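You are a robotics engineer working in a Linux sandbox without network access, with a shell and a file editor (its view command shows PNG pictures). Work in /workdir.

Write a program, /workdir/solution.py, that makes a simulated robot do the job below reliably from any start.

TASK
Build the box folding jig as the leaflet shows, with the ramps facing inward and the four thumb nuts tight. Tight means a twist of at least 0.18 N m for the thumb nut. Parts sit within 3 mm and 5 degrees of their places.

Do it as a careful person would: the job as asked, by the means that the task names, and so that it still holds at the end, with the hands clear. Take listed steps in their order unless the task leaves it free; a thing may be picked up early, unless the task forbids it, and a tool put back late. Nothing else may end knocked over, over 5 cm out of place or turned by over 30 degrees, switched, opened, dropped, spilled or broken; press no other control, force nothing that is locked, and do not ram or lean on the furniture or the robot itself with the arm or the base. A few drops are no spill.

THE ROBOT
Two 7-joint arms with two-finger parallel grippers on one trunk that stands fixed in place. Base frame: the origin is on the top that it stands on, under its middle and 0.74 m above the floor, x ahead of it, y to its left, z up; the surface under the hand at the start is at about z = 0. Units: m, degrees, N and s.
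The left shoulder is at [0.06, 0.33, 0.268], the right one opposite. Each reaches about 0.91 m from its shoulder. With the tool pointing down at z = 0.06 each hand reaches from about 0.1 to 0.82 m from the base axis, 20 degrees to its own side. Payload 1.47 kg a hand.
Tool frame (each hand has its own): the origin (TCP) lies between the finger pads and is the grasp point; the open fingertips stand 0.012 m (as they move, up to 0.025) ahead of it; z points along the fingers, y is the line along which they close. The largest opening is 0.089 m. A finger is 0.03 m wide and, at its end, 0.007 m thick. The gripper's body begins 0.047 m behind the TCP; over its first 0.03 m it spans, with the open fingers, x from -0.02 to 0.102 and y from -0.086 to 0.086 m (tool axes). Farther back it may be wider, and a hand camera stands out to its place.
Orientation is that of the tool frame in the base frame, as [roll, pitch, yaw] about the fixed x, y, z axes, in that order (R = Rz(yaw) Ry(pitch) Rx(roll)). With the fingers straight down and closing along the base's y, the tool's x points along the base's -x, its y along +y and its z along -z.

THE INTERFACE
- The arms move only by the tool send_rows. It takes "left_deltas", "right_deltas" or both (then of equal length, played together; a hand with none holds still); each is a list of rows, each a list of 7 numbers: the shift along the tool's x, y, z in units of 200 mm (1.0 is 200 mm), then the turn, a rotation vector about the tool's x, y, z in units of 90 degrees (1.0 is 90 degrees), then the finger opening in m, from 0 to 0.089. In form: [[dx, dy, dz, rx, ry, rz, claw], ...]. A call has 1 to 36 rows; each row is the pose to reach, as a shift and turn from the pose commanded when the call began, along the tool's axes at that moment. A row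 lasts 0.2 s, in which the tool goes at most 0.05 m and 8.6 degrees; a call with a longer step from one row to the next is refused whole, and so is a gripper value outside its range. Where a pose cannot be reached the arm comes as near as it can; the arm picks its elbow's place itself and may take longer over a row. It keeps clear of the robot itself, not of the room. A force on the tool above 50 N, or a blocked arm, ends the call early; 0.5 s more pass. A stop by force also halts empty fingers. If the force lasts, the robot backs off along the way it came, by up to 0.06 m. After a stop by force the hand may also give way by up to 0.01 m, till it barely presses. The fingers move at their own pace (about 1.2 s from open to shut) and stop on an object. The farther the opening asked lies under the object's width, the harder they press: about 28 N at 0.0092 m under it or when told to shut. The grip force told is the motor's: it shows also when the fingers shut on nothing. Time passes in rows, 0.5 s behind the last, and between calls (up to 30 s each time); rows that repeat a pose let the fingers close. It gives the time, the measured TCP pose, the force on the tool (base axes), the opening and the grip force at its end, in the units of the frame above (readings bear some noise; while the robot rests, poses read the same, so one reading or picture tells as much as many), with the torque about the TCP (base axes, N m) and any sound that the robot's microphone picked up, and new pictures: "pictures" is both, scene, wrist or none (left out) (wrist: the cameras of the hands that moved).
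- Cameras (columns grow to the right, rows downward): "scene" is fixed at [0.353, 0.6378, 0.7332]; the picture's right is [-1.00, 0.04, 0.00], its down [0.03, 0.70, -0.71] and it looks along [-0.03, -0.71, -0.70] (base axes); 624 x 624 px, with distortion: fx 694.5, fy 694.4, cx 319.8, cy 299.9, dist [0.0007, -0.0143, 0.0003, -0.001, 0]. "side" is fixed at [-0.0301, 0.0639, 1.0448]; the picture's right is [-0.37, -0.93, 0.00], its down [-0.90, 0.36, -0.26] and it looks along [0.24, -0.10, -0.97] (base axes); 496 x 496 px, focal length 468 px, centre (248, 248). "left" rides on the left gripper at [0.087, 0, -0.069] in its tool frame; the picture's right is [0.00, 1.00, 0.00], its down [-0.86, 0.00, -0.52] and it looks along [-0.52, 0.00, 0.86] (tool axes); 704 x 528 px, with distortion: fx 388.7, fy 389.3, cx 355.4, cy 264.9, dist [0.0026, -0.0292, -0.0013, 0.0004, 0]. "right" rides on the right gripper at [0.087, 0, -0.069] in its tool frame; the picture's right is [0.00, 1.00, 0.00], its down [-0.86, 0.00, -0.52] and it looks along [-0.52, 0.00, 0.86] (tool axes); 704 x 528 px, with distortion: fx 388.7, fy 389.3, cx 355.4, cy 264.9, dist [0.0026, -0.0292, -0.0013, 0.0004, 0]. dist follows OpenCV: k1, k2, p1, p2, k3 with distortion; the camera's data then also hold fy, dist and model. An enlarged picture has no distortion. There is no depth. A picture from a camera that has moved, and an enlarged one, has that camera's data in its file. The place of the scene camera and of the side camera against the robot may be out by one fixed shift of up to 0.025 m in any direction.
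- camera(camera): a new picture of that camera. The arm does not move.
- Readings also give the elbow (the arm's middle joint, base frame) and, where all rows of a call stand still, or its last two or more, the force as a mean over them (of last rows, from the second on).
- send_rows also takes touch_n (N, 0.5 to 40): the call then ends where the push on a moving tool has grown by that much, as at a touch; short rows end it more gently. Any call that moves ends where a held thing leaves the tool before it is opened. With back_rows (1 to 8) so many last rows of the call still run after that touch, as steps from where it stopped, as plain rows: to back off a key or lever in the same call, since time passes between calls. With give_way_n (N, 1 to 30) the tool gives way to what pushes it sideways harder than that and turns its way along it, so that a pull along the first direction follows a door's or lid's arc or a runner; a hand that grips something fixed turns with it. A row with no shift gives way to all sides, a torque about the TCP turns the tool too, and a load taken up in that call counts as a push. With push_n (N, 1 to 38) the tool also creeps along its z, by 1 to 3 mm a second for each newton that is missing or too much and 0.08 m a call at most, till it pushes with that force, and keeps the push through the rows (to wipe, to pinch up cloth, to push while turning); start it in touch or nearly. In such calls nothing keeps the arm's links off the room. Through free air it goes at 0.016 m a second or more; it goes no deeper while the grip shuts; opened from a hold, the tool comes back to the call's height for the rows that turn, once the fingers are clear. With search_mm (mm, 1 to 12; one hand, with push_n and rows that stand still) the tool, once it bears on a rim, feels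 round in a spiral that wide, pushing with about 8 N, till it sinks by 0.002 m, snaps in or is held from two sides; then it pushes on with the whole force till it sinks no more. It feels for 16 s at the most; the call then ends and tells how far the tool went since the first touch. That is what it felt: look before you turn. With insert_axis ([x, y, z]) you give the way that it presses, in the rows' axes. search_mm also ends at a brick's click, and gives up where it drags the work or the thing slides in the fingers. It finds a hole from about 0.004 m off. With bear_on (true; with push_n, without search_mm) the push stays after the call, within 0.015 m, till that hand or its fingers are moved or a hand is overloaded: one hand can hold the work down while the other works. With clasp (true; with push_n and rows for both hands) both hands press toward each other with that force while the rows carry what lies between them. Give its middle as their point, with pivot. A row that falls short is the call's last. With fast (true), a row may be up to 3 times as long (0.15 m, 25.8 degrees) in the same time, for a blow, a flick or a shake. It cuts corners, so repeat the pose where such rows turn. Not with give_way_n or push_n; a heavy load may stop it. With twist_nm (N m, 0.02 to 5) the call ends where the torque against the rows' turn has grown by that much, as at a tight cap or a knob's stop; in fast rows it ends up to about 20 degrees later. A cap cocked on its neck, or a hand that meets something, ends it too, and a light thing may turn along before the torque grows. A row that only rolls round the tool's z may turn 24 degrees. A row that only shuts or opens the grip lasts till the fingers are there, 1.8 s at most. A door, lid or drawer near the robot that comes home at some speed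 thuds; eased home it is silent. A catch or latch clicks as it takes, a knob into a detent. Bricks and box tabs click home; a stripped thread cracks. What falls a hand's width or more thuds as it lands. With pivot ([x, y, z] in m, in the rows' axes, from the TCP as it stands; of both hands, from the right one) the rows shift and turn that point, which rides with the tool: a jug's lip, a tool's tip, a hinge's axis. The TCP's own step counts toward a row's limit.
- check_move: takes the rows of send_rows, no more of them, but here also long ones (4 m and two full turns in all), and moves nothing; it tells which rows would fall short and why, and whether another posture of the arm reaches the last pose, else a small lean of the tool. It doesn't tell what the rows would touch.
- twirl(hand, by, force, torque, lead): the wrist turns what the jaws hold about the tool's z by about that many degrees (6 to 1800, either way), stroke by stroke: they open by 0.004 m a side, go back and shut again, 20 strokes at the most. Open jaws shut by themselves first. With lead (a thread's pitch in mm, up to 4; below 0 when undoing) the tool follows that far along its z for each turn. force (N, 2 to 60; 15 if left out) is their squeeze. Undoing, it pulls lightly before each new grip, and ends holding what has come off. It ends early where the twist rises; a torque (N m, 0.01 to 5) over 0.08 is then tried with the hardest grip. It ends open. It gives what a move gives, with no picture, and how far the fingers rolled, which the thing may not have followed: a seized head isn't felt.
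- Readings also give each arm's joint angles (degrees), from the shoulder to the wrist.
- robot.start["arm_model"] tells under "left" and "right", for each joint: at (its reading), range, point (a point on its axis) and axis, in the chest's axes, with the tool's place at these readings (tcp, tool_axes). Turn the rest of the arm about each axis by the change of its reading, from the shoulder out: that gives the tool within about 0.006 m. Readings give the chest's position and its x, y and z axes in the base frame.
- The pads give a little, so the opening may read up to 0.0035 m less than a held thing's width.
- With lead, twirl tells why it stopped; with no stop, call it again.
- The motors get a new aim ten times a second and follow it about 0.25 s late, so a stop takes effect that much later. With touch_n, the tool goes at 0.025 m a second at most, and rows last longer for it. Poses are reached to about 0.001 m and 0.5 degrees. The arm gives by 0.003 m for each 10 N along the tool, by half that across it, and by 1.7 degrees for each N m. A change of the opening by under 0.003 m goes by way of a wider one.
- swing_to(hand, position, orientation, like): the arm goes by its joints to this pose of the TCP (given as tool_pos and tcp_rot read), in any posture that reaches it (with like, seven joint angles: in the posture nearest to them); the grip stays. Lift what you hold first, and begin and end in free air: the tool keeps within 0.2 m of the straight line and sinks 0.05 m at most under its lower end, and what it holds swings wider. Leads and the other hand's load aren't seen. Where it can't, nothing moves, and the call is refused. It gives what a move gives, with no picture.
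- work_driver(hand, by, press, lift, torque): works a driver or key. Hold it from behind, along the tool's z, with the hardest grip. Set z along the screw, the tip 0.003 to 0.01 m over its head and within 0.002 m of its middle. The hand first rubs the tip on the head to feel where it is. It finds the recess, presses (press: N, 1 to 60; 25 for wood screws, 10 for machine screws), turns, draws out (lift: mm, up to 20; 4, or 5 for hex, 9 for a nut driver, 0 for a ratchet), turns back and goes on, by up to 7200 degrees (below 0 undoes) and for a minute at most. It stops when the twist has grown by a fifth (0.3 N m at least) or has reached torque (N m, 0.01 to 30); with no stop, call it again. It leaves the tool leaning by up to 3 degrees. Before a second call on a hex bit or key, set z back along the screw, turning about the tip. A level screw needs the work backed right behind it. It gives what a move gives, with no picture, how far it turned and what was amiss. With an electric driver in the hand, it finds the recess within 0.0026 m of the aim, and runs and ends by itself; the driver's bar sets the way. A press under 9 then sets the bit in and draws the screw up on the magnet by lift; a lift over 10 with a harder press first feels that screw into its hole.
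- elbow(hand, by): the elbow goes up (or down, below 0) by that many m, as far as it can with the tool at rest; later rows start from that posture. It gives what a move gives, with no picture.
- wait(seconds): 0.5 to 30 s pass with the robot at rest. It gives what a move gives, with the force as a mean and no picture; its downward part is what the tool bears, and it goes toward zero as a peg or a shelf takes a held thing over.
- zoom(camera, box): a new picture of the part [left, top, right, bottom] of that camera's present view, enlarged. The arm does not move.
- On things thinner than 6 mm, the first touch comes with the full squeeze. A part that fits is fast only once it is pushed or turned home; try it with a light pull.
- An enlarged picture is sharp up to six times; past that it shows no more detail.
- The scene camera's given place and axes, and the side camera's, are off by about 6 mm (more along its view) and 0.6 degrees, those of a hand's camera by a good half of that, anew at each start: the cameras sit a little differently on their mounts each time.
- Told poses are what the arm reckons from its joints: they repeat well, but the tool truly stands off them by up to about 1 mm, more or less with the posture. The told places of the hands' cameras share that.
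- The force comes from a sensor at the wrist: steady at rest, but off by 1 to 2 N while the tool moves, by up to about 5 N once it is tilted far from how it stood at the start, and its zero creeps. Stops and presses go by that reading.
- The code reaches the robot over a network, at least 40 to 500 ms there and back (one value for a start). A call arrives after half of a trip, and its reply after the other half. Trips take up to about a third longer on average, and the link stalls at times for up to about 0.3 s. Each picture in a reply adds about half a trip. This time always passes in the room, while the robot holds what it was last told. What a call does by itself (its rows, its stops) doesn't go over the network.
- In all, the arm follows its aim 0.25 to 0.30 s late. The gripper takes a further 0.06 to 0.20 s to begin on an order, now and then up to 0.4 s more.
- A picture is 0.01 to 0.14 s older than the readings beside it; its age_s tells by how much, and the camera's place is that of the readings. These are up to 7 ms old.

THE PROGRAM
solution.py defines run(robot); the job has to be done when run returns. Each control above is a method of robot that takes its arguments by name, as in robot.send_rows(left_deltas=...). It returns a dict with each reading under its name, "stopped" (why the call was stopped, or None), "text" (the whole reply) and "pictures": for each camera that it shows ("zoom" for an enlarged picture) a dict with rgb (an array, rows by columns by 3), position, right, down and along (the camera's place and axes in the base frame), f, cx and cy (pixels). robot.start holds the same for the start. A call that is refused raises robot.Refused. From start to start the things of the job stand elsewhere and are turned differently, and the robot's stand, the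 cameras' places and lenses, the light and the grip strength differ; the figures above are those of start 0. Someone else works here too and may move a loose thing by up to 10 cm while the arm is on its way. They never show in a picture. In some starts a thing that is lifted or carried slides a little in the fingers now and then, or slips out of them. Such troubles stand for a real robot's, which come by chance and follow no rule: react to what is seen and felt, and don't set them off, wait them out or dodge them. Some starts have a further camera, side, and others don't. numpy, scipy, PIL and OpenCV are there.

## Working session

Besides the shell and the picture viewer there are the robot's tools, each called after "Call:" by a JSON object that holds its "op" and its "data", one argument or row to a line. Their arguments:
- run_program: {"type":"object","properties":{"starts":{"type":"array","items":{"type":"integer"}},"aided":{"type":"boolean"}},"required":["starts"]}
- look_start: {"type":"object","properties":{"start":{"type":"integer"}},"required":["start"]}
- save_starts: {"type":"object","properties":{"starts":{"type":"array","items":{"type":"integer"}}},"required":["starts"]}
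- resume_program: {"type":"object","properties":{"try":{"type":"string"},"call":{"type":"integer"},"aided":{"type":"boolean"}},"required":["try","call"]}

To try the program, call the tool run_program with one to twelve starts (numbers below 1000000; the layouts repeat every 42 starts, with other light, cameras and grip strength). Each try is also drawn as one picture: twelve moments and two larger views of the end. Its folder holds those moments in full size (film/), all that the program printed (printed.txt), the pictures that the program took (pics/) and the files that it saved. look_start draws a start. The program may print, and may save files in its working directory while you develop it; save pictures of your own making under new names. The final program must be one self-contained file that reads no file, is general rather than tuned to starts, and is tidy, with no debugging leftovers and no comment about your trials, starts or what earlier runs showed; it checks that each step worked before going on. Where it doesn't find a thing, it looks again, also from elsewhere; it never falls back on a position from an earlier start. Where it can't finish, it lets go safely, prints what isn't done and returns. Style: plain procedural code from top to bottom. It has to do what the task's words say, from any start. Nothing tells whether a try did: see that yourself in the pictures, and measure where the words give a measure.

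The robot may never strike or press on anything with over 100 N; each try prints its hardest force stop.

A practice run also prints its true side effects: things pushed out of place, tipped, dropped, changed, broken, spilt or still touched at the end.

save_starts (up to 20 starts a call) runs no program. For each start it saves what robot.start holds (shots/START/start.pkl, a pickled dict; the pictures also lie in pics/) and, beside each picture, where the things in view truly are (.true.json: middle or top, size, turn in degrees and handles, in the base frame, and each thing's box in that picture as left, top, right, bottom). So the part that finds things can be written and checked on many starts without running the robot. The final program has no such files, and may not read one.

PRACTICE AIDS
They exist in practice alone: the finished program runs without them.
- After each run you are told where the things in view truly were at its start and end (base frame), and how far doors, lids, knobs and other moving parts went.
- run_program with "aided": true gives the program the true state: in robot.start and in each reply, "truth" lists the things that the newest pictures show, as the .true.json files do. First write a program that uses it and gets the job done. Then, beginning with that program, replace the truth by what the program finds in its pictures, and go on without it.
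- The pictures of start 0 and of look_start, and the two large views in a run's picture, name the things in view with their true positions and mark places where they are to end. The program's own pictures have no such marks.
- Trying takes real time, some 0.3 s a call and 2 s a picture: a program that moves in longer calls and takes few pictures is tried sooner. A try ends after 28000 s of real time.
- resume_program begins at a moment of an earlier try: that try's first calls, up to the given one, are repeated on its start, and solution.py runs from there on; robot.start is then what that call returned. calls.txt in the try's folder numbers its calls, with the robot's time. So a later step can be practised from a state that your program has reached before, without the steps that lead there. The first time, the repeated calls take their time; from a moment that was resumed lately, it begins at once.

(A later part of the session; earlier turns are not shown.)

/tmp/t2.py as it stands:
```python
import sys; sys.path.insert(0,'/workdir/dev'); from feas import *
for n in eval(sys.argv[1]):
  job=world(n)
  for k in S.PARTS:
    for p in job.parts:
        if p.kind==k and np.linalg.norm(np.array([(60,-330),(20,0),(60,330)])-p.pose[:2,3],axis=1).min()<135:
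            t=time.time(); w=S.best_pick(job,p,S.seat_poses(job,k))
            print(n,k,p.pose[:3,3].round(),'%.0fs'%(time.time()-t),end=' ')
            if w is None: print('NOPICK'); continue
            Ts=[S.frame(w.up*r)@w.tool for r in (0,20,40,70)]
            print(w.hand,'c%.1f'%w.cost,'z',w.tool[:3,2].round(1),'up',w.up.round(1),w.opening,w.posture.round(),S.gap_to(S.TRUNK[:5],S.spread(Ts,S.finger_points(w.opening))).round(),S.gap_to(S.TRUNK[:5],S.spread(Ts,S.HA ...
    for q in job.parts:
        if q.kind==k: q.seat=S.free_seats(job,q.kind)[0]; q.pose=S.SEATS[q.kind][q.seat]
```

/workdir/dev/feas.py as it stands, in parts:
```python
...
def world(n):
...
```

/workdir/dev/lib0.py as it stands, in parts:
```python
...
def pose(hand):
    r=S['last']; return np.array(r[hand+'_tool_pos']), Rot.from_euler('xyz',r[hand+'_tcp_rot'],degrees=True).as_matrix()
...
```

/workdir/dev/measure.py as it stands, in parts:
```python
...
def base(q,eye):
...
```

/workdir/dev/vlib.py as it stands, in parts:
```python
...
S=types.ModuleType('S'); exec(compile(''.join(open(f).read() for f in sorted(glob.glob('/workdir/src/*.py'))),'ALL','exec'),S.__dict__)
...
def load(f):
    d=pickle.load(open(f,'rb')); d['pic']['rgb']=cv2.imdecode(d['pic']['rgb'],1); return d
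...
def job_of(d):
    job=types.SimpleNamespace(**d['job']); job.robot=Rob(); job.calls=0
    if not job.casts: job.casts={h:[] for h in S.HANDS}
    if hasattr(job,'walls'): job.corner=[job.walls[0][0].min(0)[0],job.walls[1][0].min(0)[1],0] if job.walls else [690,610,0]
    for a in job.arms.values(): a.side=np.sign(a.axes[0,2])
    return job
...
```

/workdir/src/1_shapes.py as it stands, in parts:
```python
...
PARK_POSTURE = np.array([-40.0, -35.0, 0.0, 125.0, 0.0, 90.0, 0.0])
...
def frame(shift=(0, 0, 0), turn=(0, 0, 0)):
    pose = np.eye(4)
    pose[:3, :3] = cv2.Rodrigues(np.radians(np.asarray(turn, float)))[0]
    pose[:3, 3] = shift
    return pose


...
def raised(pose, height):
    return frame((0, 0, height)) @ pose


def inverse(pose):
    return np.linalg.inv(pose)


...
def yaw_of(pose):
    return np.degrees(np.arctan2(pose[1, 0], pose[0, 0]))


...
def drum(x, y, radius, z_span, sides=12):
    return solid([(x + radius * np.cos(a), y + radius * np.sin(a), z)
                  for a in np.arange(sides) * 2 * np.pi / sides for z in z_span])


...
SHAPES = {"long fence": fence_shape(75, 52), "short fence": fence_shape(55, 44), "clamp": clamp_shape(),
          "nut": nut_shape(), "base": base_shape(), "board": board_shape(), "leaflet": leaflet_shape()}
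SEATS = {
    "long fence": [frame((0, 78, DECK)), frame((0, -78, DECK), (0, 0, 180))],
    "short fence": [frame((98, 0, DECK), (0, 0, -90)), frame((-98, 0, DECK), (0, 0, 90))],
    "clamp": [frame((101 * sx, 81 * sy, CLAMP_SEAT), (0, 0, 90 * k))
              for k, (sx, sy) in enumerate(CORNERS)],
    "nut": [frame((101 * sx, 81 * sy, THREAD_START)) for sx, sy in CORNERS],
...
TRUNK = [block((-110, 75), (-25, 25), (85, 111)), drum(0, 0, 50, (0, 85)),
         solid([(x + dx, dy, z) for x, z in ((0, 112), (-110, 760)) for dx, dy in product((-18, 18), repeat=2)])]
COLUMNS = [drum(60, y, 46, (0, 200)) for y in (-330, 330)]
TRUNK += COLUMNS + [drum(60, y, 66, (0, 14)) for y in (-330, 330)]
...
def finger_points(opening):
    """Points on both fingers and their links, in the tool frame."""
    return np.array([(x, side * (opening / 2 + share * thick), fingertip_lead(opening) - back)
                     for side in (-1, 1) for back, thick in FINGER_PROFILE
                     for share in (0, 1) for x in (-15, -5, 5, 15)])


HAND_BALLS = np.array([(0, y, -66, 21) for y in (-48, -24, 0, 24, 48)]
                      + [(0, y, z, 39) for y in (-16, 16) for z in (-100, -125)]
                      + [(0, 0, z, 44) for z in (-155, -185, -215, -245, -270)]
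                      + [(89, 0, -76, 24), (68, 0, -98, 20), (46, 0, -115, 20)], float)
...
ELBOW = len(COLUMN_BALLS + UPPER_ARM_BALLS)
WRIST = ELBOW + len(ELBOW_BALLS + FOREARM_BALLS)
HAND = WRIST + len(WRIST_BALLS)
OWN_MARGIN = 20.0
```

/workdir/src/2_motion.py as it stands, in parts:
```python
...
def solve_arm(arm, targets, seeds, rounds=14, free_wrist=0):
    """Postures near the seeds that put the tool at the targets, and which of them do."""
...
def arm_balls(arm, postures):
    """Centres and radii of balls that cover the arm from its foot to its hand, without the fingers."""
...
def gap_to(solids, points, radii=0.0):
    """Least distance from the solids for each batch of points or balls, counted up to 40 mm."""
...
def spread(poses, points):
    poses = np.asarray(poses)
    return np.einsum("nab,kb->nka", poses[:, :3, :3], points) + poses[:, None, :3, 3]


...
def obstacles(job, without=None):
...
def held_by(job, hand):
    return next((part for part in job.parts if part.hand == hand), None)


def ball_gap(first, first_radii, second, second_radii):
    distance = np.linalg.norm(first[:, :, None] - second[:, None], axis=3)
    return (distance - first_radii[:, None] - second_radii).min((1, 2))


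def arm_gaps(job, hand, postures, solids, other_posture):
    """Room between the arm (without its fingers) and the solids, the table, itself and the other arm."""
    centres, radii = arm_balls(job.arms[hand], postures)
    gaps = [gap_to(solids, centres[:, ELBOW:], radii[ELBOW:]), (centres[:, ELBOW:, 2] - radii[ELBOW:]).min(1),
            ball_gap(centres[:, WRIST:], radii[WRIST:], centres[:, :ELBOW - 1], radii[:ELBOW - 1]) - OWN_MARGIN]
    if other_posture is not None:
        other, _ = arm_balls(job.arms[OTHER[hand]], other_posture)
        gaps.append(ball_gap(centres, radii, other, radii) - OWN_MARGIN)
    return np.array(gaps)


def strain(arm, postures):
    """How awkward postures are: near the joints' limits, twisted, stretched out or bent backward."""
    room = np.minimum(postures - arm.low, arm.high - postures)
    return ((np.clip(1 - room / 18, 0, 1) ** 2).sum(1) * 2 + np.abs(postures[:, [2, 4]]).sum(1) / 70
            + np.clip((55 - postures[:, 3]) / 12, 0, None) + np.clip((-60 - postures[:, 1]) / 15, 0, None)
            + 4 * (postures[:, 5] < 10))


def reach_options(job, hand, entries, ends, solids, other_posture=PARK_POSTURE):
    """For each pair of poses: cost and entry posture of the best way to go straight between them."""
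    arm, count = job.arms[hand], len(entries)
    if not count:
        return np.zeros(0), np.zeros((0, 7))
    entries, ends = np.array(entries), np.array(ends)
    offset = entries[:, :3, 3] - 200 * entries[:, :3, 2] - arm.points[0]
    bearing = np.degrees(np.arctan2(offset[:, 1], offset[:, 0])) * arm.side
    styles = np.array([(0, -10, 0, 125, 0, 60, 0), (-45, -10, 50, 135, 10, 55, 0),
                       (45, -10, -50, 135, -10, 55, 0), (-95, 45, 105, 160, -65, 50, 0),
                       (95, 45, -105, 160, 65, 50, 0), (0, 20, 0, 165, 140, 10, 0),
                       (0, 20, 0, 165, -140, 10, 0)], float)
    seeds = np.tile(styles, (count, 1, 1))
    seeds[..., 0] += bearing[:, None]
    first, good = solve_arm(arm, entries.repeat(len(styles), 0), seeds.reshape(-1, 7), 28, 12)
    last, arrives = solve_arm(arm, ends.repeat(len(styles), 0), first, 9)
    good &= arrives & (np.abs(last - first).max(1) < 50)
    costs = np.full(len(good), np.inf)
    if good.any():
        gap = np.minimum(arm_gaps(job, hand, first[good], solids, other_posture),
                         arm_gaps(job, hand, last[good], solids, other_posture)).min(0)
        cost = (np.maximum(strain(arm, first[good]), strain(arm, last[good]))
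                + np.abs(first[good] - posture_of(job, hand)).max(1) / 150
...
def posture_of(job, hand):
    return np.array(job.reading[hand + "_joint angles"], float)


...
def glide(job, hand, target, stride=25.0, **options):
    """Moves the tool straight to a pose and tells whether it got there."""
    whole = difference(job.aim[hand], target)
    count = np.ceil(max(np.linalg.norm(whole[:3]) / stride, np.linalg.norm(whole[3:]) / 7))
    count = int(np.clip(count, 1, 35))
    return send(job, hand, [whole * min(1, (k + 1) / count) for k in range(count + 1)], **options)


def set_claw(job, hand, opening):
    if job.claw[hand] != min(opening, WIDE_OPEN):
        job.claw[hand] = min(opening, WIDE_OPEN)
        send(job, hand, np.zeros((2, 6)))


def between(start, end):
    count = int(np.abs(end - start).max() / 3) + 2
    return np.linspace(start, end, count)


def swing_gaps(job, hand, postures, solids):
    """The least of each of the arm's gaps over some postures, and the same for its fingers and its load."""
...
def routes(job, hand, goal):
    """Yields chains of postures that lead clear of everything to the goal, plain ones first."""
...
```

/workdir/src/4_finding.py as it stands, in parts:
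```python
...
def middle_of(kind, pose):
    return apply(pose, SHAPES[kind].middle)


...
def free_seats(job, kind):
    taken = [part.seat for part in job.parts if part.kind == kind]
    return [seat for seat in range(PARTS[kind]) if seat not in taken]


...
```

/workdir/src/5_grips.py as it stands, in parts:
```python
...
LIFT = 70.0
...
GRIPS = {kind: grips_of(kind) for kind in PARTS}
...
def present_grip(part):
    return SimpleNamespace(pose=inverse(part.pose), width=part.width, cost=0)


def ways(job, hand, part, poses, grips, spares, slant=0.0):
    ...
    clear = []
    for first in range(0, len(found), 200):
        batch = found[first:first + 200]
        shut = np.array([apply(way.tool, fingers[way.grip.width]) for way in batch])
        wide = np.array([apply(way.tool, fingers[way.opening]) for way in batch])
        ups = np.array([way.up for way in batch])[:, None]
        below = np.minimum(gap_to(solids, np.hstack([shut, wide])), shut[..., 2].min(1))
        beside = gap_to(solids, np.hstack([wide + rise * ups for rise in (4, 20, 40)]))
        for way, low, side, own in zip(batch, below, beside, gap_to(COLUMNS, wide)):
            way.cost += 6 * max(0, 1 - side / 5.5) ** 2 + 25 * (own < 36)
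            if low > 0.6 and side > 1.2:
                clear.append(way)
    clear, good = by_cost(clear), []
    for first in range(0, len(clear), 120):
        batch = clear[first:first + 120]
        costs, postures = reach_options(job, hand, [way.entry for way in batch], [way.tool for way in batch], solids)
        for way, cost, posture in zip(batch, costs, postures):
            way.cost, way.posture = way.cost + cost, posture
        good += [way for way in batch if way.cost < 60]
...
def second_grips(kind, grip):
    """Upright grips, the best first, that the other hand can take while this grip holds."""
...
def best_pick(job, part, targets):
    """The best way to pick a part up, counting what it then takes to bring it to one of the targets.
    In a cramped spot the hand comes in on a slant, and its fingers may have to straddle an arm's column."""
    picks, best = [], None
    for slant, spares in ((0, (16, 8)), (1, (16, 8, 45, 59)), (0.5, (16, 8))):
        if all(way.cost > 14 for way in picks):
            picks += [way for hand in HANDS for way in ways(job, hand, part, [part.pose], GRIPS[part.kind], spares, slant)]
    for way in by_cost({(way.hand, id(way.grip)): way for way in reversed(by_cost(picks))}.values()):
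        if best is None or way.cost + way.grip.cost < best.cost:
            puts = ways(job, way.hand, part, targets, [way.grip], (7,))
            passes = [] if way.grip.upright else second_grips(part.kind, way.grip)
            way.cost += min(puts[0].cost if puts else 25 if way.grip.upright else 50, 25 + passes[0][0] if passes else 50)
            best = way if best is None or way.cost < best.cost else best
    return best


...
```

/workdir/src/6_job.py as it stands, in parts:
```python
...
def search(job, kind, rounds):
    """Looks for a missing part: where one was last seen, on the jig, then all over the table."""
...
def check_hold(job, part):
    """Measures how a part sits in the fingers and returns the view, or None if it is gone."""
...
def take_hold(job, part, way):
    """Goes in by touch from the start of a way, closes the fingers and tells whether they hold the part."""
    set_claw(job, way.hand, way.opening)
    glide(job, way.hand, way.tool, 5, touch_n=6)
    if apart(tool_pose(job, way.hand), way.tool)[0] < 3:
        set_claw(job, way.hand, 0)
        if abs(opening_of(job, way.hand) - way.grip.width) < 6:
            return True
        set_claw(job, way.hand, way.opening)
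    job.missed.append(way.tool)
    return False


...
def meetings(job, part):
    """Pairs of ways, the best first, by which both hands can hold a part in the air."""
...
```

```bash
cd /workdir; cat > dev/selfc.py <<'E'
import sys,re; sys.path.insert(0,'/workdir/dev')
from vlib import *
R=[]
for fo in sys.argv[1:]:
    fs=sorted(glob.glob(fo+'/v*.pkl'))
    if not fs: continue
    arms=job_of(load(fs[0])).arms; last={}; L=open(fo+'/log.txt').read().split('\n')
    for i,l in enumerate(L):
        m=re.match(r'#\d+ (swing|send_|twirl) (.) t=\S+ (\[.*?\]) (\[.*?\])',l)
        if m:
            h='left' if m.group(2)=='l' else 'right'; P=S.frame(eval(m.group(3))); P[:3,:3]=S.Rotation.from_euler('xyz',eval(m.group(4)),degrees=True).as_matrix()
            k=re.search(r' q (\[.*?\])',l)
            if k: last[h]=np.array(eval(k.group(1)),float)
            if h not in last: continue
            q,ok=S.solve_arm(arms[h],[P],[last[h]],12,6 if m.group(1)=='twirl' else 0); last[h]=q[0]
            if ok[0]: R.append((fo[-2:],h,q[0],'short' if "robot's body" in l else m.group(1)[:5],arms[h]))
        elif 'REFUSED' in l and 'NOTRAVEL' in L[i+1]:
            h=L[i+1].split()[3]; R.append((fo[-2:],h,np.array(re.findall(r'\[(.*?)\]',l)[1].split(),float),'refus',arms[h]))
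pickle.dump(R,open('/tmp/R.pkl','wb')); print(len(R))
E
python3 dev/selfc.py runs/021_* runs/022_*; cat > /tmp/s.py <<'E'
import sys,re; sys.path.insert(0,'/workdir/dev')
from vlib import *
R=pickle.load(open('/tmp/R.pkl','rb')); O=[]
C=[S.drum(60,y,r,z,24) for y in(-330,330) for r,z in((75,(29,100)),(63,(100,170)),(56,(170,200)))]
for fo,h,q,k,a in R:
    c,r=S.arm_balls(a,q); c=c[0]
    d=np.linalg.norm(c[S.WRIST:,None]-c[None,:S.ELBOW-1],axis=2)-r[S.WRIST:,None]-r[:S.ELBOW-1]
    g=[S.gap_to(C,c[None,i:i+1],r[i:i+1])[0] for i in range(S.WRIST,len(r))] if d.min()<70 else [40]
    i,j=np.unravel_index(d.argmin(),d.shape); O.append((k,d.min(),min(g),'%s %s %s ball %.0f (%d,%d) drum %.0f (%d)'%(fo,k,q.round(),d.min(),i,j,min(g),np.argmin(g))))
for k in('short','refus'):
    s=[o for o in O if o[0]==k and o[1]<60]
    for o in s[::max(1,len(s)//8)]: print(o[3])
for k in('swing','send_','twirl'):
  for key in (1,2):
    seen=set()
    for o in sorted([o for o in O if o[0]==k],key=lambda o:o[key]):
        if o[3][:2] not in seen and len(seen)<4: seen.add(o[3][:2]); print(o[3])
E
python3 /tmp/s.py
```

```text
5806
25 short [  36.  -38.  -40.  170.  146.  -46. -159.] ball 14 (14,3) drum 15 (9)
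25 short [  35.  -38.  -41.  170.  147.  -46. -160.] ball 15 (14,3) drum 15 (9)
17 short [ 52. -31. -61. 167. 143. -36. -63.] ball 32 (8,1) drum 2 (8)
17 short [ 52. -28. -65. 166. 143. -33. -67.] ball 38 (8,1) drum 8 (8)
17 short [ 51. -33. -60. 168. 142. -37. -62.] ball 30 (8,1) drum 1 (8)
17 short [ -44.   -9.   11.  164. -166.  -29.   44.] ball 32 (4,1) drum 2 (4)
17 short [ 54. -31. -65. 167. 139. -35. -62.] ball 38 (8,1) drum 7 (8)
17 short [ 53. -34. -61. 168. 140. -38. -60.] ball 31 (8,1) drum 1 (8)
17 short [ -44.  -10.   10.  164. -166.  -30.   44.] ball 30 (4,1) drum 1 (4)
17 short [ 53. -31. -64. 167. 139. -35. -62.] ball 37 (8,1) drum 7 (8)
39 refus [ -8. -41.  -1. 173.   3.  78.   5.] ball 51 (11,2) drum 36 (8)
39 refus [  1. -46. -22. 174.  -6.  79.  22.] ball 44 (11,2) drum 34 (8)
39 refus [  66.   18.  -82.  153. -162.  -57.  160.] ball 49 (11,2) drum 36 (8)
39 refus [ 129.   65. -121.  170.   36.   94.  -39.] ball 46 (1,3) drum 36 (7)
39 refus [  54.   13.  -87.  156. -159.  -56.  171.] ball 35 (11,2) drum 20 (8)
39 refus [  -1.   -1.  -37.  157. -167.  -53. -168.] ball 21 (8,2) drum 6 (8)
39 refus [  35.  -22.  -40.  162.  171.  -49. -144.] ball 17 (11,2) drum 10 (11)
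39 refus [-35. -65.  20. 150.   8. 114. 153.] ball 30 (18,3) drum 40 (0)
25 swing [  35.  -41.  -39.  169.  147.  -49. -160.] ball 15 (14,3) drum 15 (10)
51 swing [ 36. -28. -40. 159. 171. -47.  51.] ball 19 (18,2) drum 14 (18)
10 swing [ 96. -38. -29. 159. 159. -57. -84.] ball 26 (10,3) drum 29 (4)
t6 swing [ 18. -22.   0. 162. 164. -47. -23.] ball 27 (10,3) drum 19 (4)
51 swing [ 36. -28. -40. 159. 171. -47.  51.] ball 19 (18,2) drum 14 (18)
25 swing [  35.  -41.  -39.  169.  147.  -49. -160.] ball 15 (14,3) drum 15 (10)
17 swing [ 45. -45. -50. 165. 145. -52. -63.] ball 27 (8,2) drum 15 (8)
t6 swing [ 18. -22.   0. 162. 164. -47. -23.] ball 27 (10,3) drum 19 (4)
39 send_ [ 17. -28. -38. 178. -36.  29. 113.] ball 14 (3,3) drum 25 (3)
25 send_ [  35.  -40.  -39.  169.  147.  -49. -160.] ball 15 (14,3) drum 15 (9)
51 send_ [ 37. -27. -40. 159. 172. -47.  51.] ball 20 (18,2) drum 15 (18)
17 send_ [ -43.  -24.    9.  159. -169.  -48.   47.] ball 24 (4,2) drum 17 (4)
17 send_ [ -45.    7.   -7.  159. -156.  -33.   15.] ball 42 (4,0) drum 12 (4)
t6 send_ [ 16.  -6.   3. 164. 157. -30. -14.] ball 42 (15,3) drum 14 (4)
10 send_ [ 88. -18. -30. 163. 164. -33. -63.] ball 35 (4,1) drum 14 (4)
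51 send_ [ 41. -29. -43. 159. 169. -47.  55.] ball 21 (18,2) drum 15 (18)
25 twirl [ -1. -44. -14. 178. -14.  46.  14.] ball 25 (3,3) drum 40 (0)
10 twirl [  82.  -22.  -25.  163.  165.  -38. -172.] ball 34 (14,3) drum 38 (13)
39 twirl [ 16. -41.   0. 177.   0.  44.   1.] ball 37 (3,3) drum 40 (0)
31 twirl [ 16. -41.  -1. 177.   0.  44.  -0.] ball 38 (3,3) drum 40 (0)
23 twirl [118. -34. -50. 165. 143. -45. -46.] ball 40 (8,1) drum 24 (8)
13 twirl [ 89. -50. -59. 167. 129. -57. -21.] ball 42 (8,1) drum 26 (8)
17 twirl [ 60. -25. -42. 162. 153. -40. -64.] ball 42 (8,1) drum 27 (8)
10 twirl [  82.  -22.  -25.  163.  165.  -38. -172.] ball 34 (14,3) drum 38 (13)
```

```bash
cd /workdir && cat > /tmp/e.py <<'E'
import sys; sys.path.insert(0,'/workdir/dev'); from ed import *
sub("COLUMNS = [drum(60, y, 46, (0, 200)) for y in (-330, 330)]",
"COLUMNS = [drum(60, y, radius, z_span, 24) for y in (-330, 330)\n           for radius, z_span in ((46, (0, 29)), (75, (29, 100)), (63, (100, 200)))]")
sub('''            ball_gap(centres[:, WRIST:], radii[WRIST:], centres[:, :ELBOW - 1], radii[:ELBOW - 1]) - OWN_MARGIN]''',
'''            gap_to(COLUMNS, centres[:, WRIST:], radii[WRIST:]) - COLUMN_MARGIN,
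            ball_gap(centres[:, WRIST:], radii[WRIST:], centres[:, :ELBOW - 1], radii[:ELBOW - 1]) - OWN_MARGIN]''')
sub("OWN_MARGIN = 20.0\n","OWN_MARGIN = 20.0\nCOLUMN_MARGIN = 7.0\n")
sub('''        for way, low, side, own in zip(batch, below, beside, gap_to(COLUMNS, wide)):
            way.cost += 6 * max(0, 1 - side / 5.5) ** 2 + 25 * (own < 36)
''','''        load = spread([way.pose for way in batch], SHAPES[part.kind].edges[::5, :3])
        own = np.minimum(gap_to(COLUMNS, wide + LIFT * ups) - 2 * COLUMN_MARGIN,
                         gap_to(TRUNK, np.hstack([load + rise * ups for rise in (20, 45, LIFT)])))
        for way, low, side, room in zip(batch, below, beside, own):
            way.cost += 6 * max(0, 1 - side / 5.5) ** 2 + 25 * (room < 1)
''')
sub("(1, (16, 8, 45, 59))","(1, (16, 8, 59))")
sub('''    set_claw(job, way.hand, way.opening)
    glide(job, way.hand, way.tool, 5, touch_n=6)
''','''    set_claw(job, way.hand, way.opening)
    if not glide(job, way.hand, way.tool, 5, touch_n=6) and not job.reading["stopped"]:
        job.refused.append((way.hand, way.posture))
''')
E
python3 /tmp/e.py; sed -i 's/min()<135/min()<150/; s/S.TRUNK\[:5\]/S.TRUNK[:9]/g; s/(60,-330),(20,0),(60,330)/(60,-330),(60,330)/' /tmp/t2.py; (python3 /tmp/t2.py "range(21)" >/tmp/a.txt &  python3 /tmp/t2.py "range(21,42)" > /tmp/b.txt; wait); cat /tmp/a.txt /tmp/b.txt
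```

```text
0 clamp [ 159. -270.    0.] 1s right c33.9 z [-0.4  0.2 -0.9] up [ 0.4 -0.2  0.9] 40 [ -4. -25.  -2. 165.  11.  68.  17.] [25. 31. 39. 40.] [40. 40. 40. 40.]
0 nut [  97. -211.    0.] 6s right c9.6 z [-0.2 -0.4 -0.9] up [-0.  0.  1.] 45.5 [ 69. -31.  -1. 167.   2.  74.   4.] [28. 28. 28. 28.] [40. 40. 40. 40.]
4 clamp [ 141. -427.    0.] 1s right c33.3 z [-0.2  0.4 -0.9] up [0. 0. 1.] 40 [-57. -23.  -1. 162.   3.  71.   4.] [40. 40. 40. 40.] [40. 40. 40. 40.]
5 nut [ 159. -236.    0.] 6s left c10.0 z [-0.4 -0.3 -0.9] up [-0.  0.  1.] 45.5 [ 61.  25.  11. 111.  37.  42.  78.] [40. 40. 40. 40.] [40. 40. 40. 40.]
6 short fence [196. 379.   6.] 1s right c17.0 z [-0.3  0.6 -0.8] up [-0.1 -0.1  1. ] 46 [ 35.  53.  50.  95. -13.  18. -55.] [16. 14. 15. 22.] [23. 21. 20. 29.]
8 nut [ 192. -266.    0.] 8s left c6.4 z [-0.3  0.  -1. ] up [0. 0. 1.] 45.5 [ 41.  50.  46.  80. -21.  68.  77.] [40. 40. 40. 40.] [40. 40. 40. 40.]
9 short fence [192. 298.   6.] 1s left c16.8 z [-0.2 -0.4 -0.9] up [-0.1  0.1  1. ] 46 [-18. -46.  -3. 172.  13.  76.  19.] [33. 32. 31. 29.] [40. 40. 39. 40.]
10 clamp [ 116. -216.    0.] 0s right c32.7 z [-0.1 -0.5 -0.9] up [-0.  0.  1.] 40 [ 68. -23.   0. 161.  -2.  71.  -3.] [40. 40. 40. 40.] [36. 38. 40. 40.]
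11 clamp [ 190. -381.    0.] 2s NOPICK
14 nut [ 155. -267.    0.] 10s right c10.2 z [-0.4 -0.2 -0.9] up [-0.  0.  1.] 45.5 [ 32. -34.  -0. 169.   1.  75.   2.] [20. 20. 20. 20.] [40. 40. 40. 40.]
14 nut [ 166. -347.    0.] 15s right c10.0 z [-0.5  0.1 -0.9] up [ 0.5 -0.1  0.9] 45.5 [ -7. -25.   0. 165.  -1.  70.  -1.] [15. 24. 34. 40.] [40. 40. 40. 40.]
17 nut [ 192. -379.    5.] 9s right c11.7 z [-0. -0. -1.] up [0. 0. 1.] 45.5 [ 29. -31. -34. 164. 156. -45. -92.] [12. 12. 16. 24.] [13. 13. 17. 25.]
18 clamp [ 202. -364.    3.] 1s right c32.6 z [-0.3 -0.1 -0.9] up [-0.  0.  1.] 40 [ -2. -35.   1. 167.  -6.  68.  -9.] [40. 40. 40. 40.] [40. 40. 40. 40.]
19 nut [ 162. -288.    0.] 8s left c16.3 z [-0.5 -0.1 -0.9] up [-0.  0.  1.] 45.5 [67. 40.  5. 85. 31. 62. 70.] [16. 16. 16. 16.] [40. 40. 40. 40.]
23 clamp [ 180. -376.    0.] 1s right c34.6 z [-0.2  0.5 -0.9] up [-0. -0.  1.] 40 [  -0.  -40.  -50.  165.  -15.   72. -140.] [40. 40. 40. 40.] [28. 37. 40. 40.]
23 nut [ 173. -318.    0.] 8s right c9.9 z [-0.5  0.  -0.9] up [0. 0. 1.] 45.5 [  3. -34.  -0. 169.   2.  75.   3.] [19. 19. 19. 19.] [40. 40. 40. 40.]
27 clamp [ 194. -379.    2.] 1s right c32.5 z [-0.3  0.  -0.9] up [0. 0. 1.] 40 [-12. -35.   1. 167.  -4.  68. -10.] [40. 40. 40. 40.] [40. 40. 40. 40.]
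28 short fence [128. 235.   0.] 2s left c12.7 z [ 0.   0.5 -0.9] up [-0.  -0.5  0.9] 46 [ 74. -28.   2. 165.  -8.  72. -13.] [ 9. 18. 27. 40.] [36. 40. 40. 31.]
30 nut [ 176. -331.    0.] 10s right c16.3 z [-0.5  0.2 -0.9] up [0. 0. 1.] 45.5 [ -8. -35.  -1. 169.   4.  76.   7.] [16. 16. 16. 16.] [40. 40. 40. 40.]
31 clamp [  91. -448.    0.] 1s right c33.0 z [ 0.3  0.4 -0.9] up [ 0. -0.  1.] 40 [-100.  -30.   -2.  167.   10.   71.   17.] [37. 37. 37. 37.] [40. 40. 40. 40.]
32 clamp [ 155. -224.    0.] 1s right c11.2 z [ 0. -0. -1.] up [-0.  0.  1.] 64.5 [ 106.  -35.  -41.  166.  149.  -46. -116.] [40. 40. 40. 40.] [23. 23. 26. 32.]
36 long fence [199. 380.   5.] 1s right c17.0 z [-0.3  0.6 -0.7] up [-0.1 -0.   1. ] 46 [ 34.  54.  50.  94. -11.  19. -56.] [20. 19. 18. 28.] [28. 26. 25. 35.]
39 nut [ 153. -328.    0.] 12s right c13.0 z [-0.5  0.1 -0.9] up [ 0.5 -0.1  0.9] 45.5 [ -5. -29.  -0. 167.   2.  71.   3.] [ 3.  7. 17. 32.] [33. 40. 40. 40.]
```

```bash
cd /workdir && cat > /tmp/t3.py <<'E'
import sys; sys.path.insert(0,'/workdir/dev'); from feas import *
job=world(11)
for q in job.parts:
    if 'fence' in q.kind: q.seat=S.free_seats(job,q.kind)[0]; q.pose=S.SEATS[q.kind][q.seat]
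    else: print(q.kind,S.middle_of(q.kind,q.pose).round(),S.yaw_of(q.pose).round(),q.tilt)
print(job.base[:3,3],[b[0].min(0)[:2] for b in job.boards],[b[0].max(0)[:2] for b in job.boards])
p=[p for p in job.parts if p.kind=='clamp' and abs(p.pose[0,3]-190)<3][0]
so=S.obstacles(job,p)
for g in S.GRIPS['clamp']:
    T=p.pose@g.pose
    if g.cost-0>9: continue
    lo=S.gap_to(so,S.spread([T],S.finger_points(g.width+8)))[0]
    if lo>0: print(T[:3,3].round(),T[:3,2].round(1),T[:3,0].round(1),lo.round(1),S.gap_to(S.COLUMNS,S.spread([T],S.HAND_BALLS[:,:3]),S.HAND_BALLS[:,3]).round(),[S.reach_options(job,h,[S.raised(T,70)],[T],so)[0].round(1)[0].item() for h in S.HANDS])
E
python3 /tmp/t3.py
```

```text
clamp [ 418. -697.    6.] 85.0 0
clamp [ 181. -362.    6.] -109.0 0
clamp [ 240. -627.   12.] -26.0 10
clamp [ 117. -498.    6.] 64.0 0
nut [ 565. -523.    7.] -126.0 0
nut [ 300. -544.   15.] -133.0 0
nut [ 391. -493.   15.] -11.0 0
nut [ 576. -595.    7.] -106.0 0
[ 348. -270.    0.] [array([ 191.69, -110.86])] [array([486.31,  92.86])]
[ 187. -374.   25.] [-0.  0. -1.] [-0.9 -0.4  0. ] 9.3 [-3.] [inf, inf]
[ 187. -374.   25.] [ 0. -0. -1.] [0.9 0.4 0. ] 9.3 [10.] [inf, inf]
[ 187. -374.   28.] [-0.  0. -1.] [-0.9 -0.4  0. ] 9.3 [-3.] [inf, inf]
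[ 187. -374.   28.] [ 0. -0. -1.] [0.9 0.4 0. ] 9.3 [10.] [inf, inf]
[ 198. -359.   30.] [ 0.2  0.7 -0.7] [-0.2 -0.7 -0.7] 7.5 [1.] [inf, inf]
[ 199. -356.   31.] [ 0.2  0.5 -0.9] [-0.3 -0.8 -0.5] 6.9 [-3.] [inf, inf]
[ 202. -347.   31.] [-0.2 -0.5 -0.9] [ 0.3  0.8 -0.5] 4.4 [15.] [inf, inf]
[ 199. -356.   34.] [ 0.2  0.5 -0.9] [-0.3 -0.8 -0.5] 6.9 [-3.] [inf, inf]
[ 202. -347.   34.] [-0.2 -0.5 -0.9] [ 0.3  0.8 -0.5] 4.4 [15.] [inf, inf]
[ 200. -354.   30.] [ 0.1  0.2 -1. ] [-0.3 -0.9 -0.3] 6.8 [-4.] [inf, inf]
[ 200. -354.   33.] [ 0.1  0.2 -1. ] [-0.3 -0.9 -0.3] 6.8 [-4.] [inf, inf]
[ 200. -352.   27.] [-0.  0. -1.] [-0.3 -0.9  0. ] 6.3 [-0.] [inf, inf]
[ 200. -352.   27.] [ 0. -0. -1.] [0.3 0.9 0. ] 6.3 [-0.] [inf, inf]
[ 200. -352.   30.] [-0.  0. -1.] [-0.3 -0.9  0. ] 7.2 [-0.] [inf, inf]
[ 200. -352.   30.] [ 0. -0. -1.] [0.3 0.9 0. ] 7.2 [-0.] [inf, inf]
[ 200. -354.   30.] [ 0.1  0.2 -1. ] [0.3 0.9 0.3] 6.8 [-4.] [inf, inf]
[ 200. -354.   33.] [ 0.1  0.2 -1. ] [0.3 0.9 0.3] 6.8 [-4.] [inf, inf]
[ 202. -347.   31.] [-0.2 -0.5 -0.9] [-0.3 -0.8  0.5] 4.4 [15.] [inf, inf]
[ 199. -356.   31.] [ 0.2  0.5 -0.9] [0.3 0.8 0.5] 6.9 [-3.] [inf, inf]
[ 202. -347.   34.] [-0.2 -0.5 -0.9] [-0.3 -0.8  0.5] 4.4 [15.] [inf, inf]
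[ 199. -356.   34.] [ 0.2  0.5 -0.9] [0.3 0.8 0.5] 6.9 [-3.] [inf, inf]
[ 198. -359.   30.] [ 0.2  0.7 -0.7] [0.2 0.7 0.7] 7.5 [1.] [inf, inf]
[ 168. -373.   30.] [-0.7  0.2 -0.7] [ 0.7 -0.2 -0.7] 14.4 [40.] [inf, inf]
[ 166. -373.   31.] [-0.5  0.2 -0.9] [ 0.8 -0.3 -0.5] 14.3 [40.] [inf, inf]
[ 166. -373.   34.] [-0.5  0.2 -0.9] [ 0.8 -0.3 -0.5] 14.3 [40.] [inf, inf]
[ 163. -372.   30.] [-0.2  0.1 -1. ] [ 0.9 -0.3 -0.3] 17.5 [23.] [inf, inf]
[ 163. -372.   33.] [-0.2  0.1 -1. ] [ 0.9 -0.3 -0.3] 16.0 [23.] [inf, inf]
[ 161. -371.   27.] [-0. -0. -1.] [ 0.9 -0.3  0. ] 19.6 [-5.] [inf, inf]
[ 161. -371.   27.] [ 0.  0. -1.] [-0.9  0.3  0. ] 19.6 [-41.] [inf, inf]
[ 161. -371.   30.] [-0. -0. -1.] [ 0.9 -0.3  0. ] 19.6 [-5.] [inf, inf]
[ 161. -371.   30.] [ 0.  0. -1.] [-0.9  0.3  0. ] 19.6 [-41.] [inf, inf]
[ 163. -372.   30.] [-0.2  0.1 -1. ] [-0.9  0.3  0.3] 17.5 [-41.] [inf, inf]
[ 163. -372.   33.] [-0.2  0.1 -1. ] [-0.9  0.3  0.3] 16.0 [-41.] [inf, inf]
[ 166. -373.   31.] [-0.5  0.2 -0.9] [-0.8  0.3  0.5] 14.3 [-12.] [inf, inf]
[ 166. -373.   34.] [-0.5  0.2 -0.9] [-0.8  0.3  0.5] 14.3 [-12.] [inf, inf]
[ 168. -373.   30.] [-0.7  0.2 -0.7] [-0.7  0.2  0.7] 14.4 [21.] [inf, inf]
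```

```bash
cd /workdir && cat >> /tmp/t3.py <<'E'
print('----')
a=job.arms['right']; print(a.low,a.high); rng=np.random.default_rng(0)
for g in S.GRIPS['clamp']:
    T=p.pose@g.pose
    if abs(T[1,3]+373)<1.5 and T[2,3]<32 and T[0,3]>162:
        q,ok=S.solve_arm(a,[T]*200,rng.uniform(a.low,a.high,(200,7)),50,20); q=q[ok]
        G=S.arm_gaps(job,'right',q,so,S.PARK_POSTURE); o=np.argsort(-G.min(0)+S.strain(a,q))[:2]
        print(T[:3,2].round(1),T[:3,0].round(1),len(q),[(q[i].round(),G[:,i].round()) for i in o], S.reach_options(job,'right',[T@S.frame((0,0,-70))],[T],so)[0])
E
python3 /tmp/t3.py | sed -n '/----/,$p' | sed 's/array//g; s/  */ /g'
```

```text
----
[-172. -113. -172. 0. -172. -92. -172.] [172. 115. 172. 178. 172. 175. 172.]
[-0. 0. -1.] [-0.9 -0.4 0. ] 49 [(([ 44., -14., -50., 169., 152., -23., -5.]), ([ -3., 70., -10., 4., 409.])), (([ 45., -14., -50., 169., 151., -23., -4.]), ([ -3., 70., -10., 4., 409.]))] [inf]
[ 0. -0. -1.] [0.9 0.4 0. ] 62 [(([ 34., -11., -43., 167., 160., -22., 164.]), ([ -3., 70., 3., 4., 400.])), (([ 90., 17., -126., 170., -145., -24., 85.]), ([ -3., 70., 3., 4., 362.]))] [inf]
[-0. 0. -1.] [-0.9 -0.4 0. ] 55 [(([ 37., -13., -45., 168., 157., -23., -11.]), ([ -3., 73., -10., 5., 404.])), (([ 43., -15., -48., 168., 152., -24., -5.]), ([ -3., 73., -10., 5., 408.]))] [inf]
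[ 0. -0. -1.] [0.9 0.4 0. ] 63 [(([ 59., -24., -58., 172., 135., -29., -161.]), ([ -0., 73., 3., 5., 422.])), (([ 23., -10., -34., 167., 165., -22., 157.]), ([ -0., 73., 3., 5., 391.]))] [inf]
[-0.7 0.2 -0.7] [ 0.7 -0.2 -0.7] 128 [(([-10., 1., -11., 161., -1., 63., -1.]), ([-13., -3., 33., 74., 383.])), (([-33., 1., 12., 161., -1., 63., -0.]), ([-13., -3., 33., 74., 395.]))] [inf]
[-0.5 0.2 -0.9] [ 0.8 -0.3 -0.5] 133 [(([-26., -18., 6., 174., 1., 54., -3.]), ([ 1., 28., 33., 36., 373.])), (([-12., -18., -10., 174., -5., 54., 2.]), ([ 1., 28., 33., 33., 376.]))] [inf]
[-0.2 0.1 -1. ] [ 0.9 -0.3 -0.3] 50 [(([ 83., -33., -89., 164., 135., -43., -122.]), ([ 6., 56., 16., 31., 441.])), (([ 55., 34., -92., 164., -135., -43., 118.]), ([ 6., 56., 16., 31., 343.]))] [inf]
[-0.2 0.1 -1. ] [-0.9 0.3 0.3] 51 [(([ 83., -42., -87., 166., 128., -49., 67.]), ([-41., 73., -48., -46., 441.])), (([ 83., -37., -88., 165., 132., -45., 63.]), ([-41., 73., -48., -46., 441.]))] [inf]
[-0.5 0.2 -0.9] [-0.8 0.3 0.5] 135 [(([-69., -29., 60., 172., 29., 60., 157.]), ([-12., 67., -19., -17., 275.])), (([-69., -29., 59., 172., 28., 60., 157.]), ([-12., 67., -19., -17., 277.]))] [inf]
[-0.7 0.2 -0.7] [-0.7 0.2 0.7] 140 [(([-113., 35., 83., 159., -34., 74., -150.]), ([-10., 56., 14., 16., 441.])), (([ 74., 45., -82., 158., 39., 78., 142.]), ([-10., 56., 14., 16., 256.]))] [inf]
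```

```bash
cd /workdir && cat > /tmp/t4.py <<'E'
import sys; sys.path.insert(0,'/workdir/dev'); from feas import *
job=world(11)
for q in job.parts:
    if 'fence' in q.kind: q.seat=S.free_seats(job,q.kind)[0]; q.pose=S.SEATS[q.kind][q.seat]
p=[p for p in job.parts if p.kind=='clamp' and abs(p.pose[0,3]-190)<3][0]
so=S.obstacles(job,p);a=job.arms['right']; rng=np.random.default_rng(0)
for g in S.GRIPS['clamp']:
    T=p.pose@g.pose
    if abs(T[1,3]+372.5)<1.5 and T[0,3]>162 and T[0,3]<167 and T[0,0]>0:
      for h in S.HANDS:
       a=job.arms[h]
       for E in (T,S.raised(T,70),T@S.frame((0,0,-70))):
        q,ok=S.solve_arm(a,[E]*200,rng.uniform(a.low,a.high,(200,7)),50,20); q=q[ok]
        if len(q):
          G=S.arm_gaps(job,h,q,so,S.PARK_POSTURE); o=np.argsort(-G.min(0)+S.strain(a,q))[:1]
          print(h,E[:3,3].round(),T[:3,2].round(1),len(q),[(q[i].round(),G[:,i].round()) for i in o], S.reach_options(job,h,[E],[T],so)[0])
E
python3 /tmp/t4.py | sed 's/array//g; s/  */ /g'
```

```text
right [ 166. -373. 31.] [-0.5 0.2 -0.9] 137 [(([-19., -18., -2., 174., -2., 54., -0.]), ([ 1., 28., 33., 34., 376.]))] [inf]
right [ 166. -373. 101.] [-0.5 0.2 -0.9] 128 [(([-22., -36., 2., 170., -0., 76., -2.]), ([ 26., 98., 33., 50., 345.]))] [inf]
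right [ 199. -384. 92.] [-0.5 0.2 -0.9] 133 [(([-26., -24., 6., 164., 2., 70., -3.]), ([ 17., 89., 33., 80., 357.]))] [inf]
right [ 166. -373. 34.] [-0.5 0.2 -0.9] 154 [(([-23., -19., 3., 174., 0., 55., -2.]), ([ 3., 31., 33., 36., 373.]))] [inf]
right [ 166. -373. 104.] [-0.5 0.2 -0.9] 128 [(([-19., -36., -2., 170., -2., 76., -0.]), ([ 29., 101., 33., 49., 355.]))] [inf]
right [ 199. -384. 95.] [-0.5 0.2 -0.9] 134 [(([-21., -25., 1., 164., -0., 71., -1.]), ([ 20., 92., 33., 82., 365.]))] [inf]
right [ 163. -372. 30.] [-0.2 0.1 -1. ] 63 [(([ 83., -45., -87., 166., 126., -51., -110.]), ([ 6., 56., 16., 30., 441.]))] [10.74]
right [ 163. -372. 100.] [-0.2 0.1 -1. ] 121 [(([ 46., -22., -56., 159., 161., -51., -152.]), ([ 35., 126., 28., 22., 410.]))] [inf]
right [ 180. -378. 98.] [-0.2 0.1 -1. ] 145 [(([ 66., -34., -70., 158., 148., -56., -134.]), ([ 40., 124., 33., 40., 428.]))] [inf]
right [ 163. -372. 33.] [-0.2 0.1 -1. ] 51 [(([ 82., -37., -87., 165., 132., -46., -118.]), ([ 6., 59., 16., 30., 441.]))] [10.77]
right [ 163. -372. 103.] [-0.2 0.1 -1. ] 130 [(([ 71., -54., -66., 164., 139., -67., -114.]), ([ 35., 129., 28., 22., 433.]))] [inf]
right [ 180. -378. 101.] [-0.2 0.1 -1. ] 133 [(([ 74., -54., -70., 161., 136., -68., -114.]), ([ 40., 127., 33., 40., 436.]))] [inf]
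```

```bash
cd /workdir && cat > /tmp/e.py <<'E'
import sys; sys.path.insert(0,'/workdir/dev'); from ed import *
sub('''    styles = np.array([(0, -10, 0, 125, 0, 60, 0), (-45, -10, 50, 135, 10, 55, 0),
                       (45, -10, -50, 135, -10, 55, 0), (-95, 45, 105, 160, -65, 50, 0),
                       (95, 45, -105, 160, 65, 50, 0), (0, 20, 0, 165, 140, 10, 0),
                       (0, 20, 0, 165, -140, 10, 0)], float)
''','')
sub('''def reach_options(''','''# Postures from which the search for a reach begins: plain, then with the elbow or the wrist turned either way.
STYLES = np.array([(45, -10, -50, 135, -10, 55, 0), (95, 45, -105, 160, 65, 50, 0),
                   (0, 20, 0, 165, 140, 10, 0), (90, -35, -75, 160, 135, -50, 0)], float)
STYLES = np.vstack([(0, -10, 0, 125, 0, 60, 0), STYLES, STYLES * (-1, 1, -1, 1, -1, 1, 1)])


def reach_options(''')
sub("np.tile(styles,","np.tile(STYLES,")
sub("len(styles)","len(STYLES)",4)
E
python3 /tmp/e.py; python3 /tmp/t2.py "[11,17,32,4]"; cat > /tmp/t5.py <<'E'
import sys; sys.path.insert(0,'/workdir/dev'); from vlib import *
job=job_of(load('runs/022_start28/v0080.pkl')); p=S.held_by(job,'left'); d=load('runs/022_start28/v0080.pkl'); job.robot.pic=d['pic']
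S.check_hold(job,p); print(S.inverse(p.pose).round(2), len(S.second_grips(p.kind,S.present_grip(p))), len(S.meetings(job,p)))
job=job_of(load('runs/022_start10/v0420.pkl')); q=S.posture_of(job,'left'); print(q)
goal=np.r_[S.PARK_POSTURE[:6],q[6]]; so=S.obstacles(job)
print(S.swing_gaps(job,'left',np.array([q,goal]),so).round())
for g in (goal,np.r_[q[0],goal[1:]],np.r_[30,goal[1:]]):
    print([S.swing_gaps(job,'left',x[None],so).min().round().item() for x in np.linspace(q,g,16)],S.swing_gaps(job,'left',S.between(q,g),so).round())
print(next(S.routes(job,'left',goal),None))
E
python3 /tmp/t5.py; grep -n -B2 NOTRAV runs/022_start28/log.txt | cut -c1-150
```

```text
11 clamp [ 190. -381.    0.] 2s right c40.5 z [-0.2  0.1 -1. ] up [ 0.2 -0.1  1. ] 40 [  75.  -54.  -71.  161.  135.  -68. -114.] [18. 22. 27. 35.] [23. 28. 33. 40.]
17 nut [ 192. -379.    5.] 11s right c11.7 z [-0. -0. -1.] up [0. 0. 1.] 45.5 [ 29. -31. -34. 164. 156. -45. -92.] [12. 12. 16. 24.] [13. 13. 17. 25.]
32 clamp [ 155. -224.    0.] 1s right c11.2 z [ 0. -0. -1.] up [-0.  0.  1.] 64.5 [ 106.  -35.  -41.  166.  149.  -46. -116.] [40. 40. 40. 40.] [23. 23. 26. 32.]
4 clamp [ 141. -427.    0.] 1s right c33.3 z [-0.2  0.4 -0.9] up [0. 0. 1.] 40 [-57. -23.  -1. 162.   3.  71.   4.] [40. 40. 40. 40.] [40. 40. 40. 40.]
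[[ -0.55  -0.     0.83 -12.94]
 [ -0.     1.     0.    -0.18]
 [ -0.83   0.    -0.55  38.6 ]
 [  0.     0.     0.     1.  ]] 0 0
[ 120.2  -50.5  -40.7  160.9  146.6  -65.7 -134.2]
[ 40. 133.  40. 202.  33.  17. 275.]
[17.0, 33.0, 27.0, 18.0, 16.0, 21.0, 33.0, 33.0, 33.0, 33.0, 33.0, 33.0, 33.0, 33.0, 33.0, 33.0] [ 40. 133.  16. 202.  33.  17. 275.]
[17.0, 33.0, 33.0, 33.0, 33.0, 33.0, 33.0, 33.0, -5.0, -30.0, -37.0, -51.0, -35.0, -16.0, -0.0, 14.0] [  1. 133. -52. 202.  33.  17.  47.]
[17.0, 33.0, 33.0, 33.0, 33.0, 33.0, 33.0, 33.0, 33.0, 33.0, 33.0, 33.0, 33.0, 33.0, 33.0, 33.0] [ 40. 133.  32. 202.  33.  17. 251.]
None
10-#10 camera left [1.1/11]
11-#11 swing l t=17.2 [284.4, 518.9, 368.9] [180.0, -0.5, 1.3] F [-0.2, -0.1, 0.0] Tz 0.0 w 88.7 q [-40, -35, 0, 125, 0, 90, -39] off 0  [14]
12:  < travel NOTRAVEL right [   4.    9.   -7.   82.   12.  109. -151.]
13:  < travel NOTRAVEL right [  3. -21.  -3. 122.  12.  59. -34.]
14:  < travel NOTRAVEL right [  2. -15.  -6. 115.  20.  71. -69.]
```

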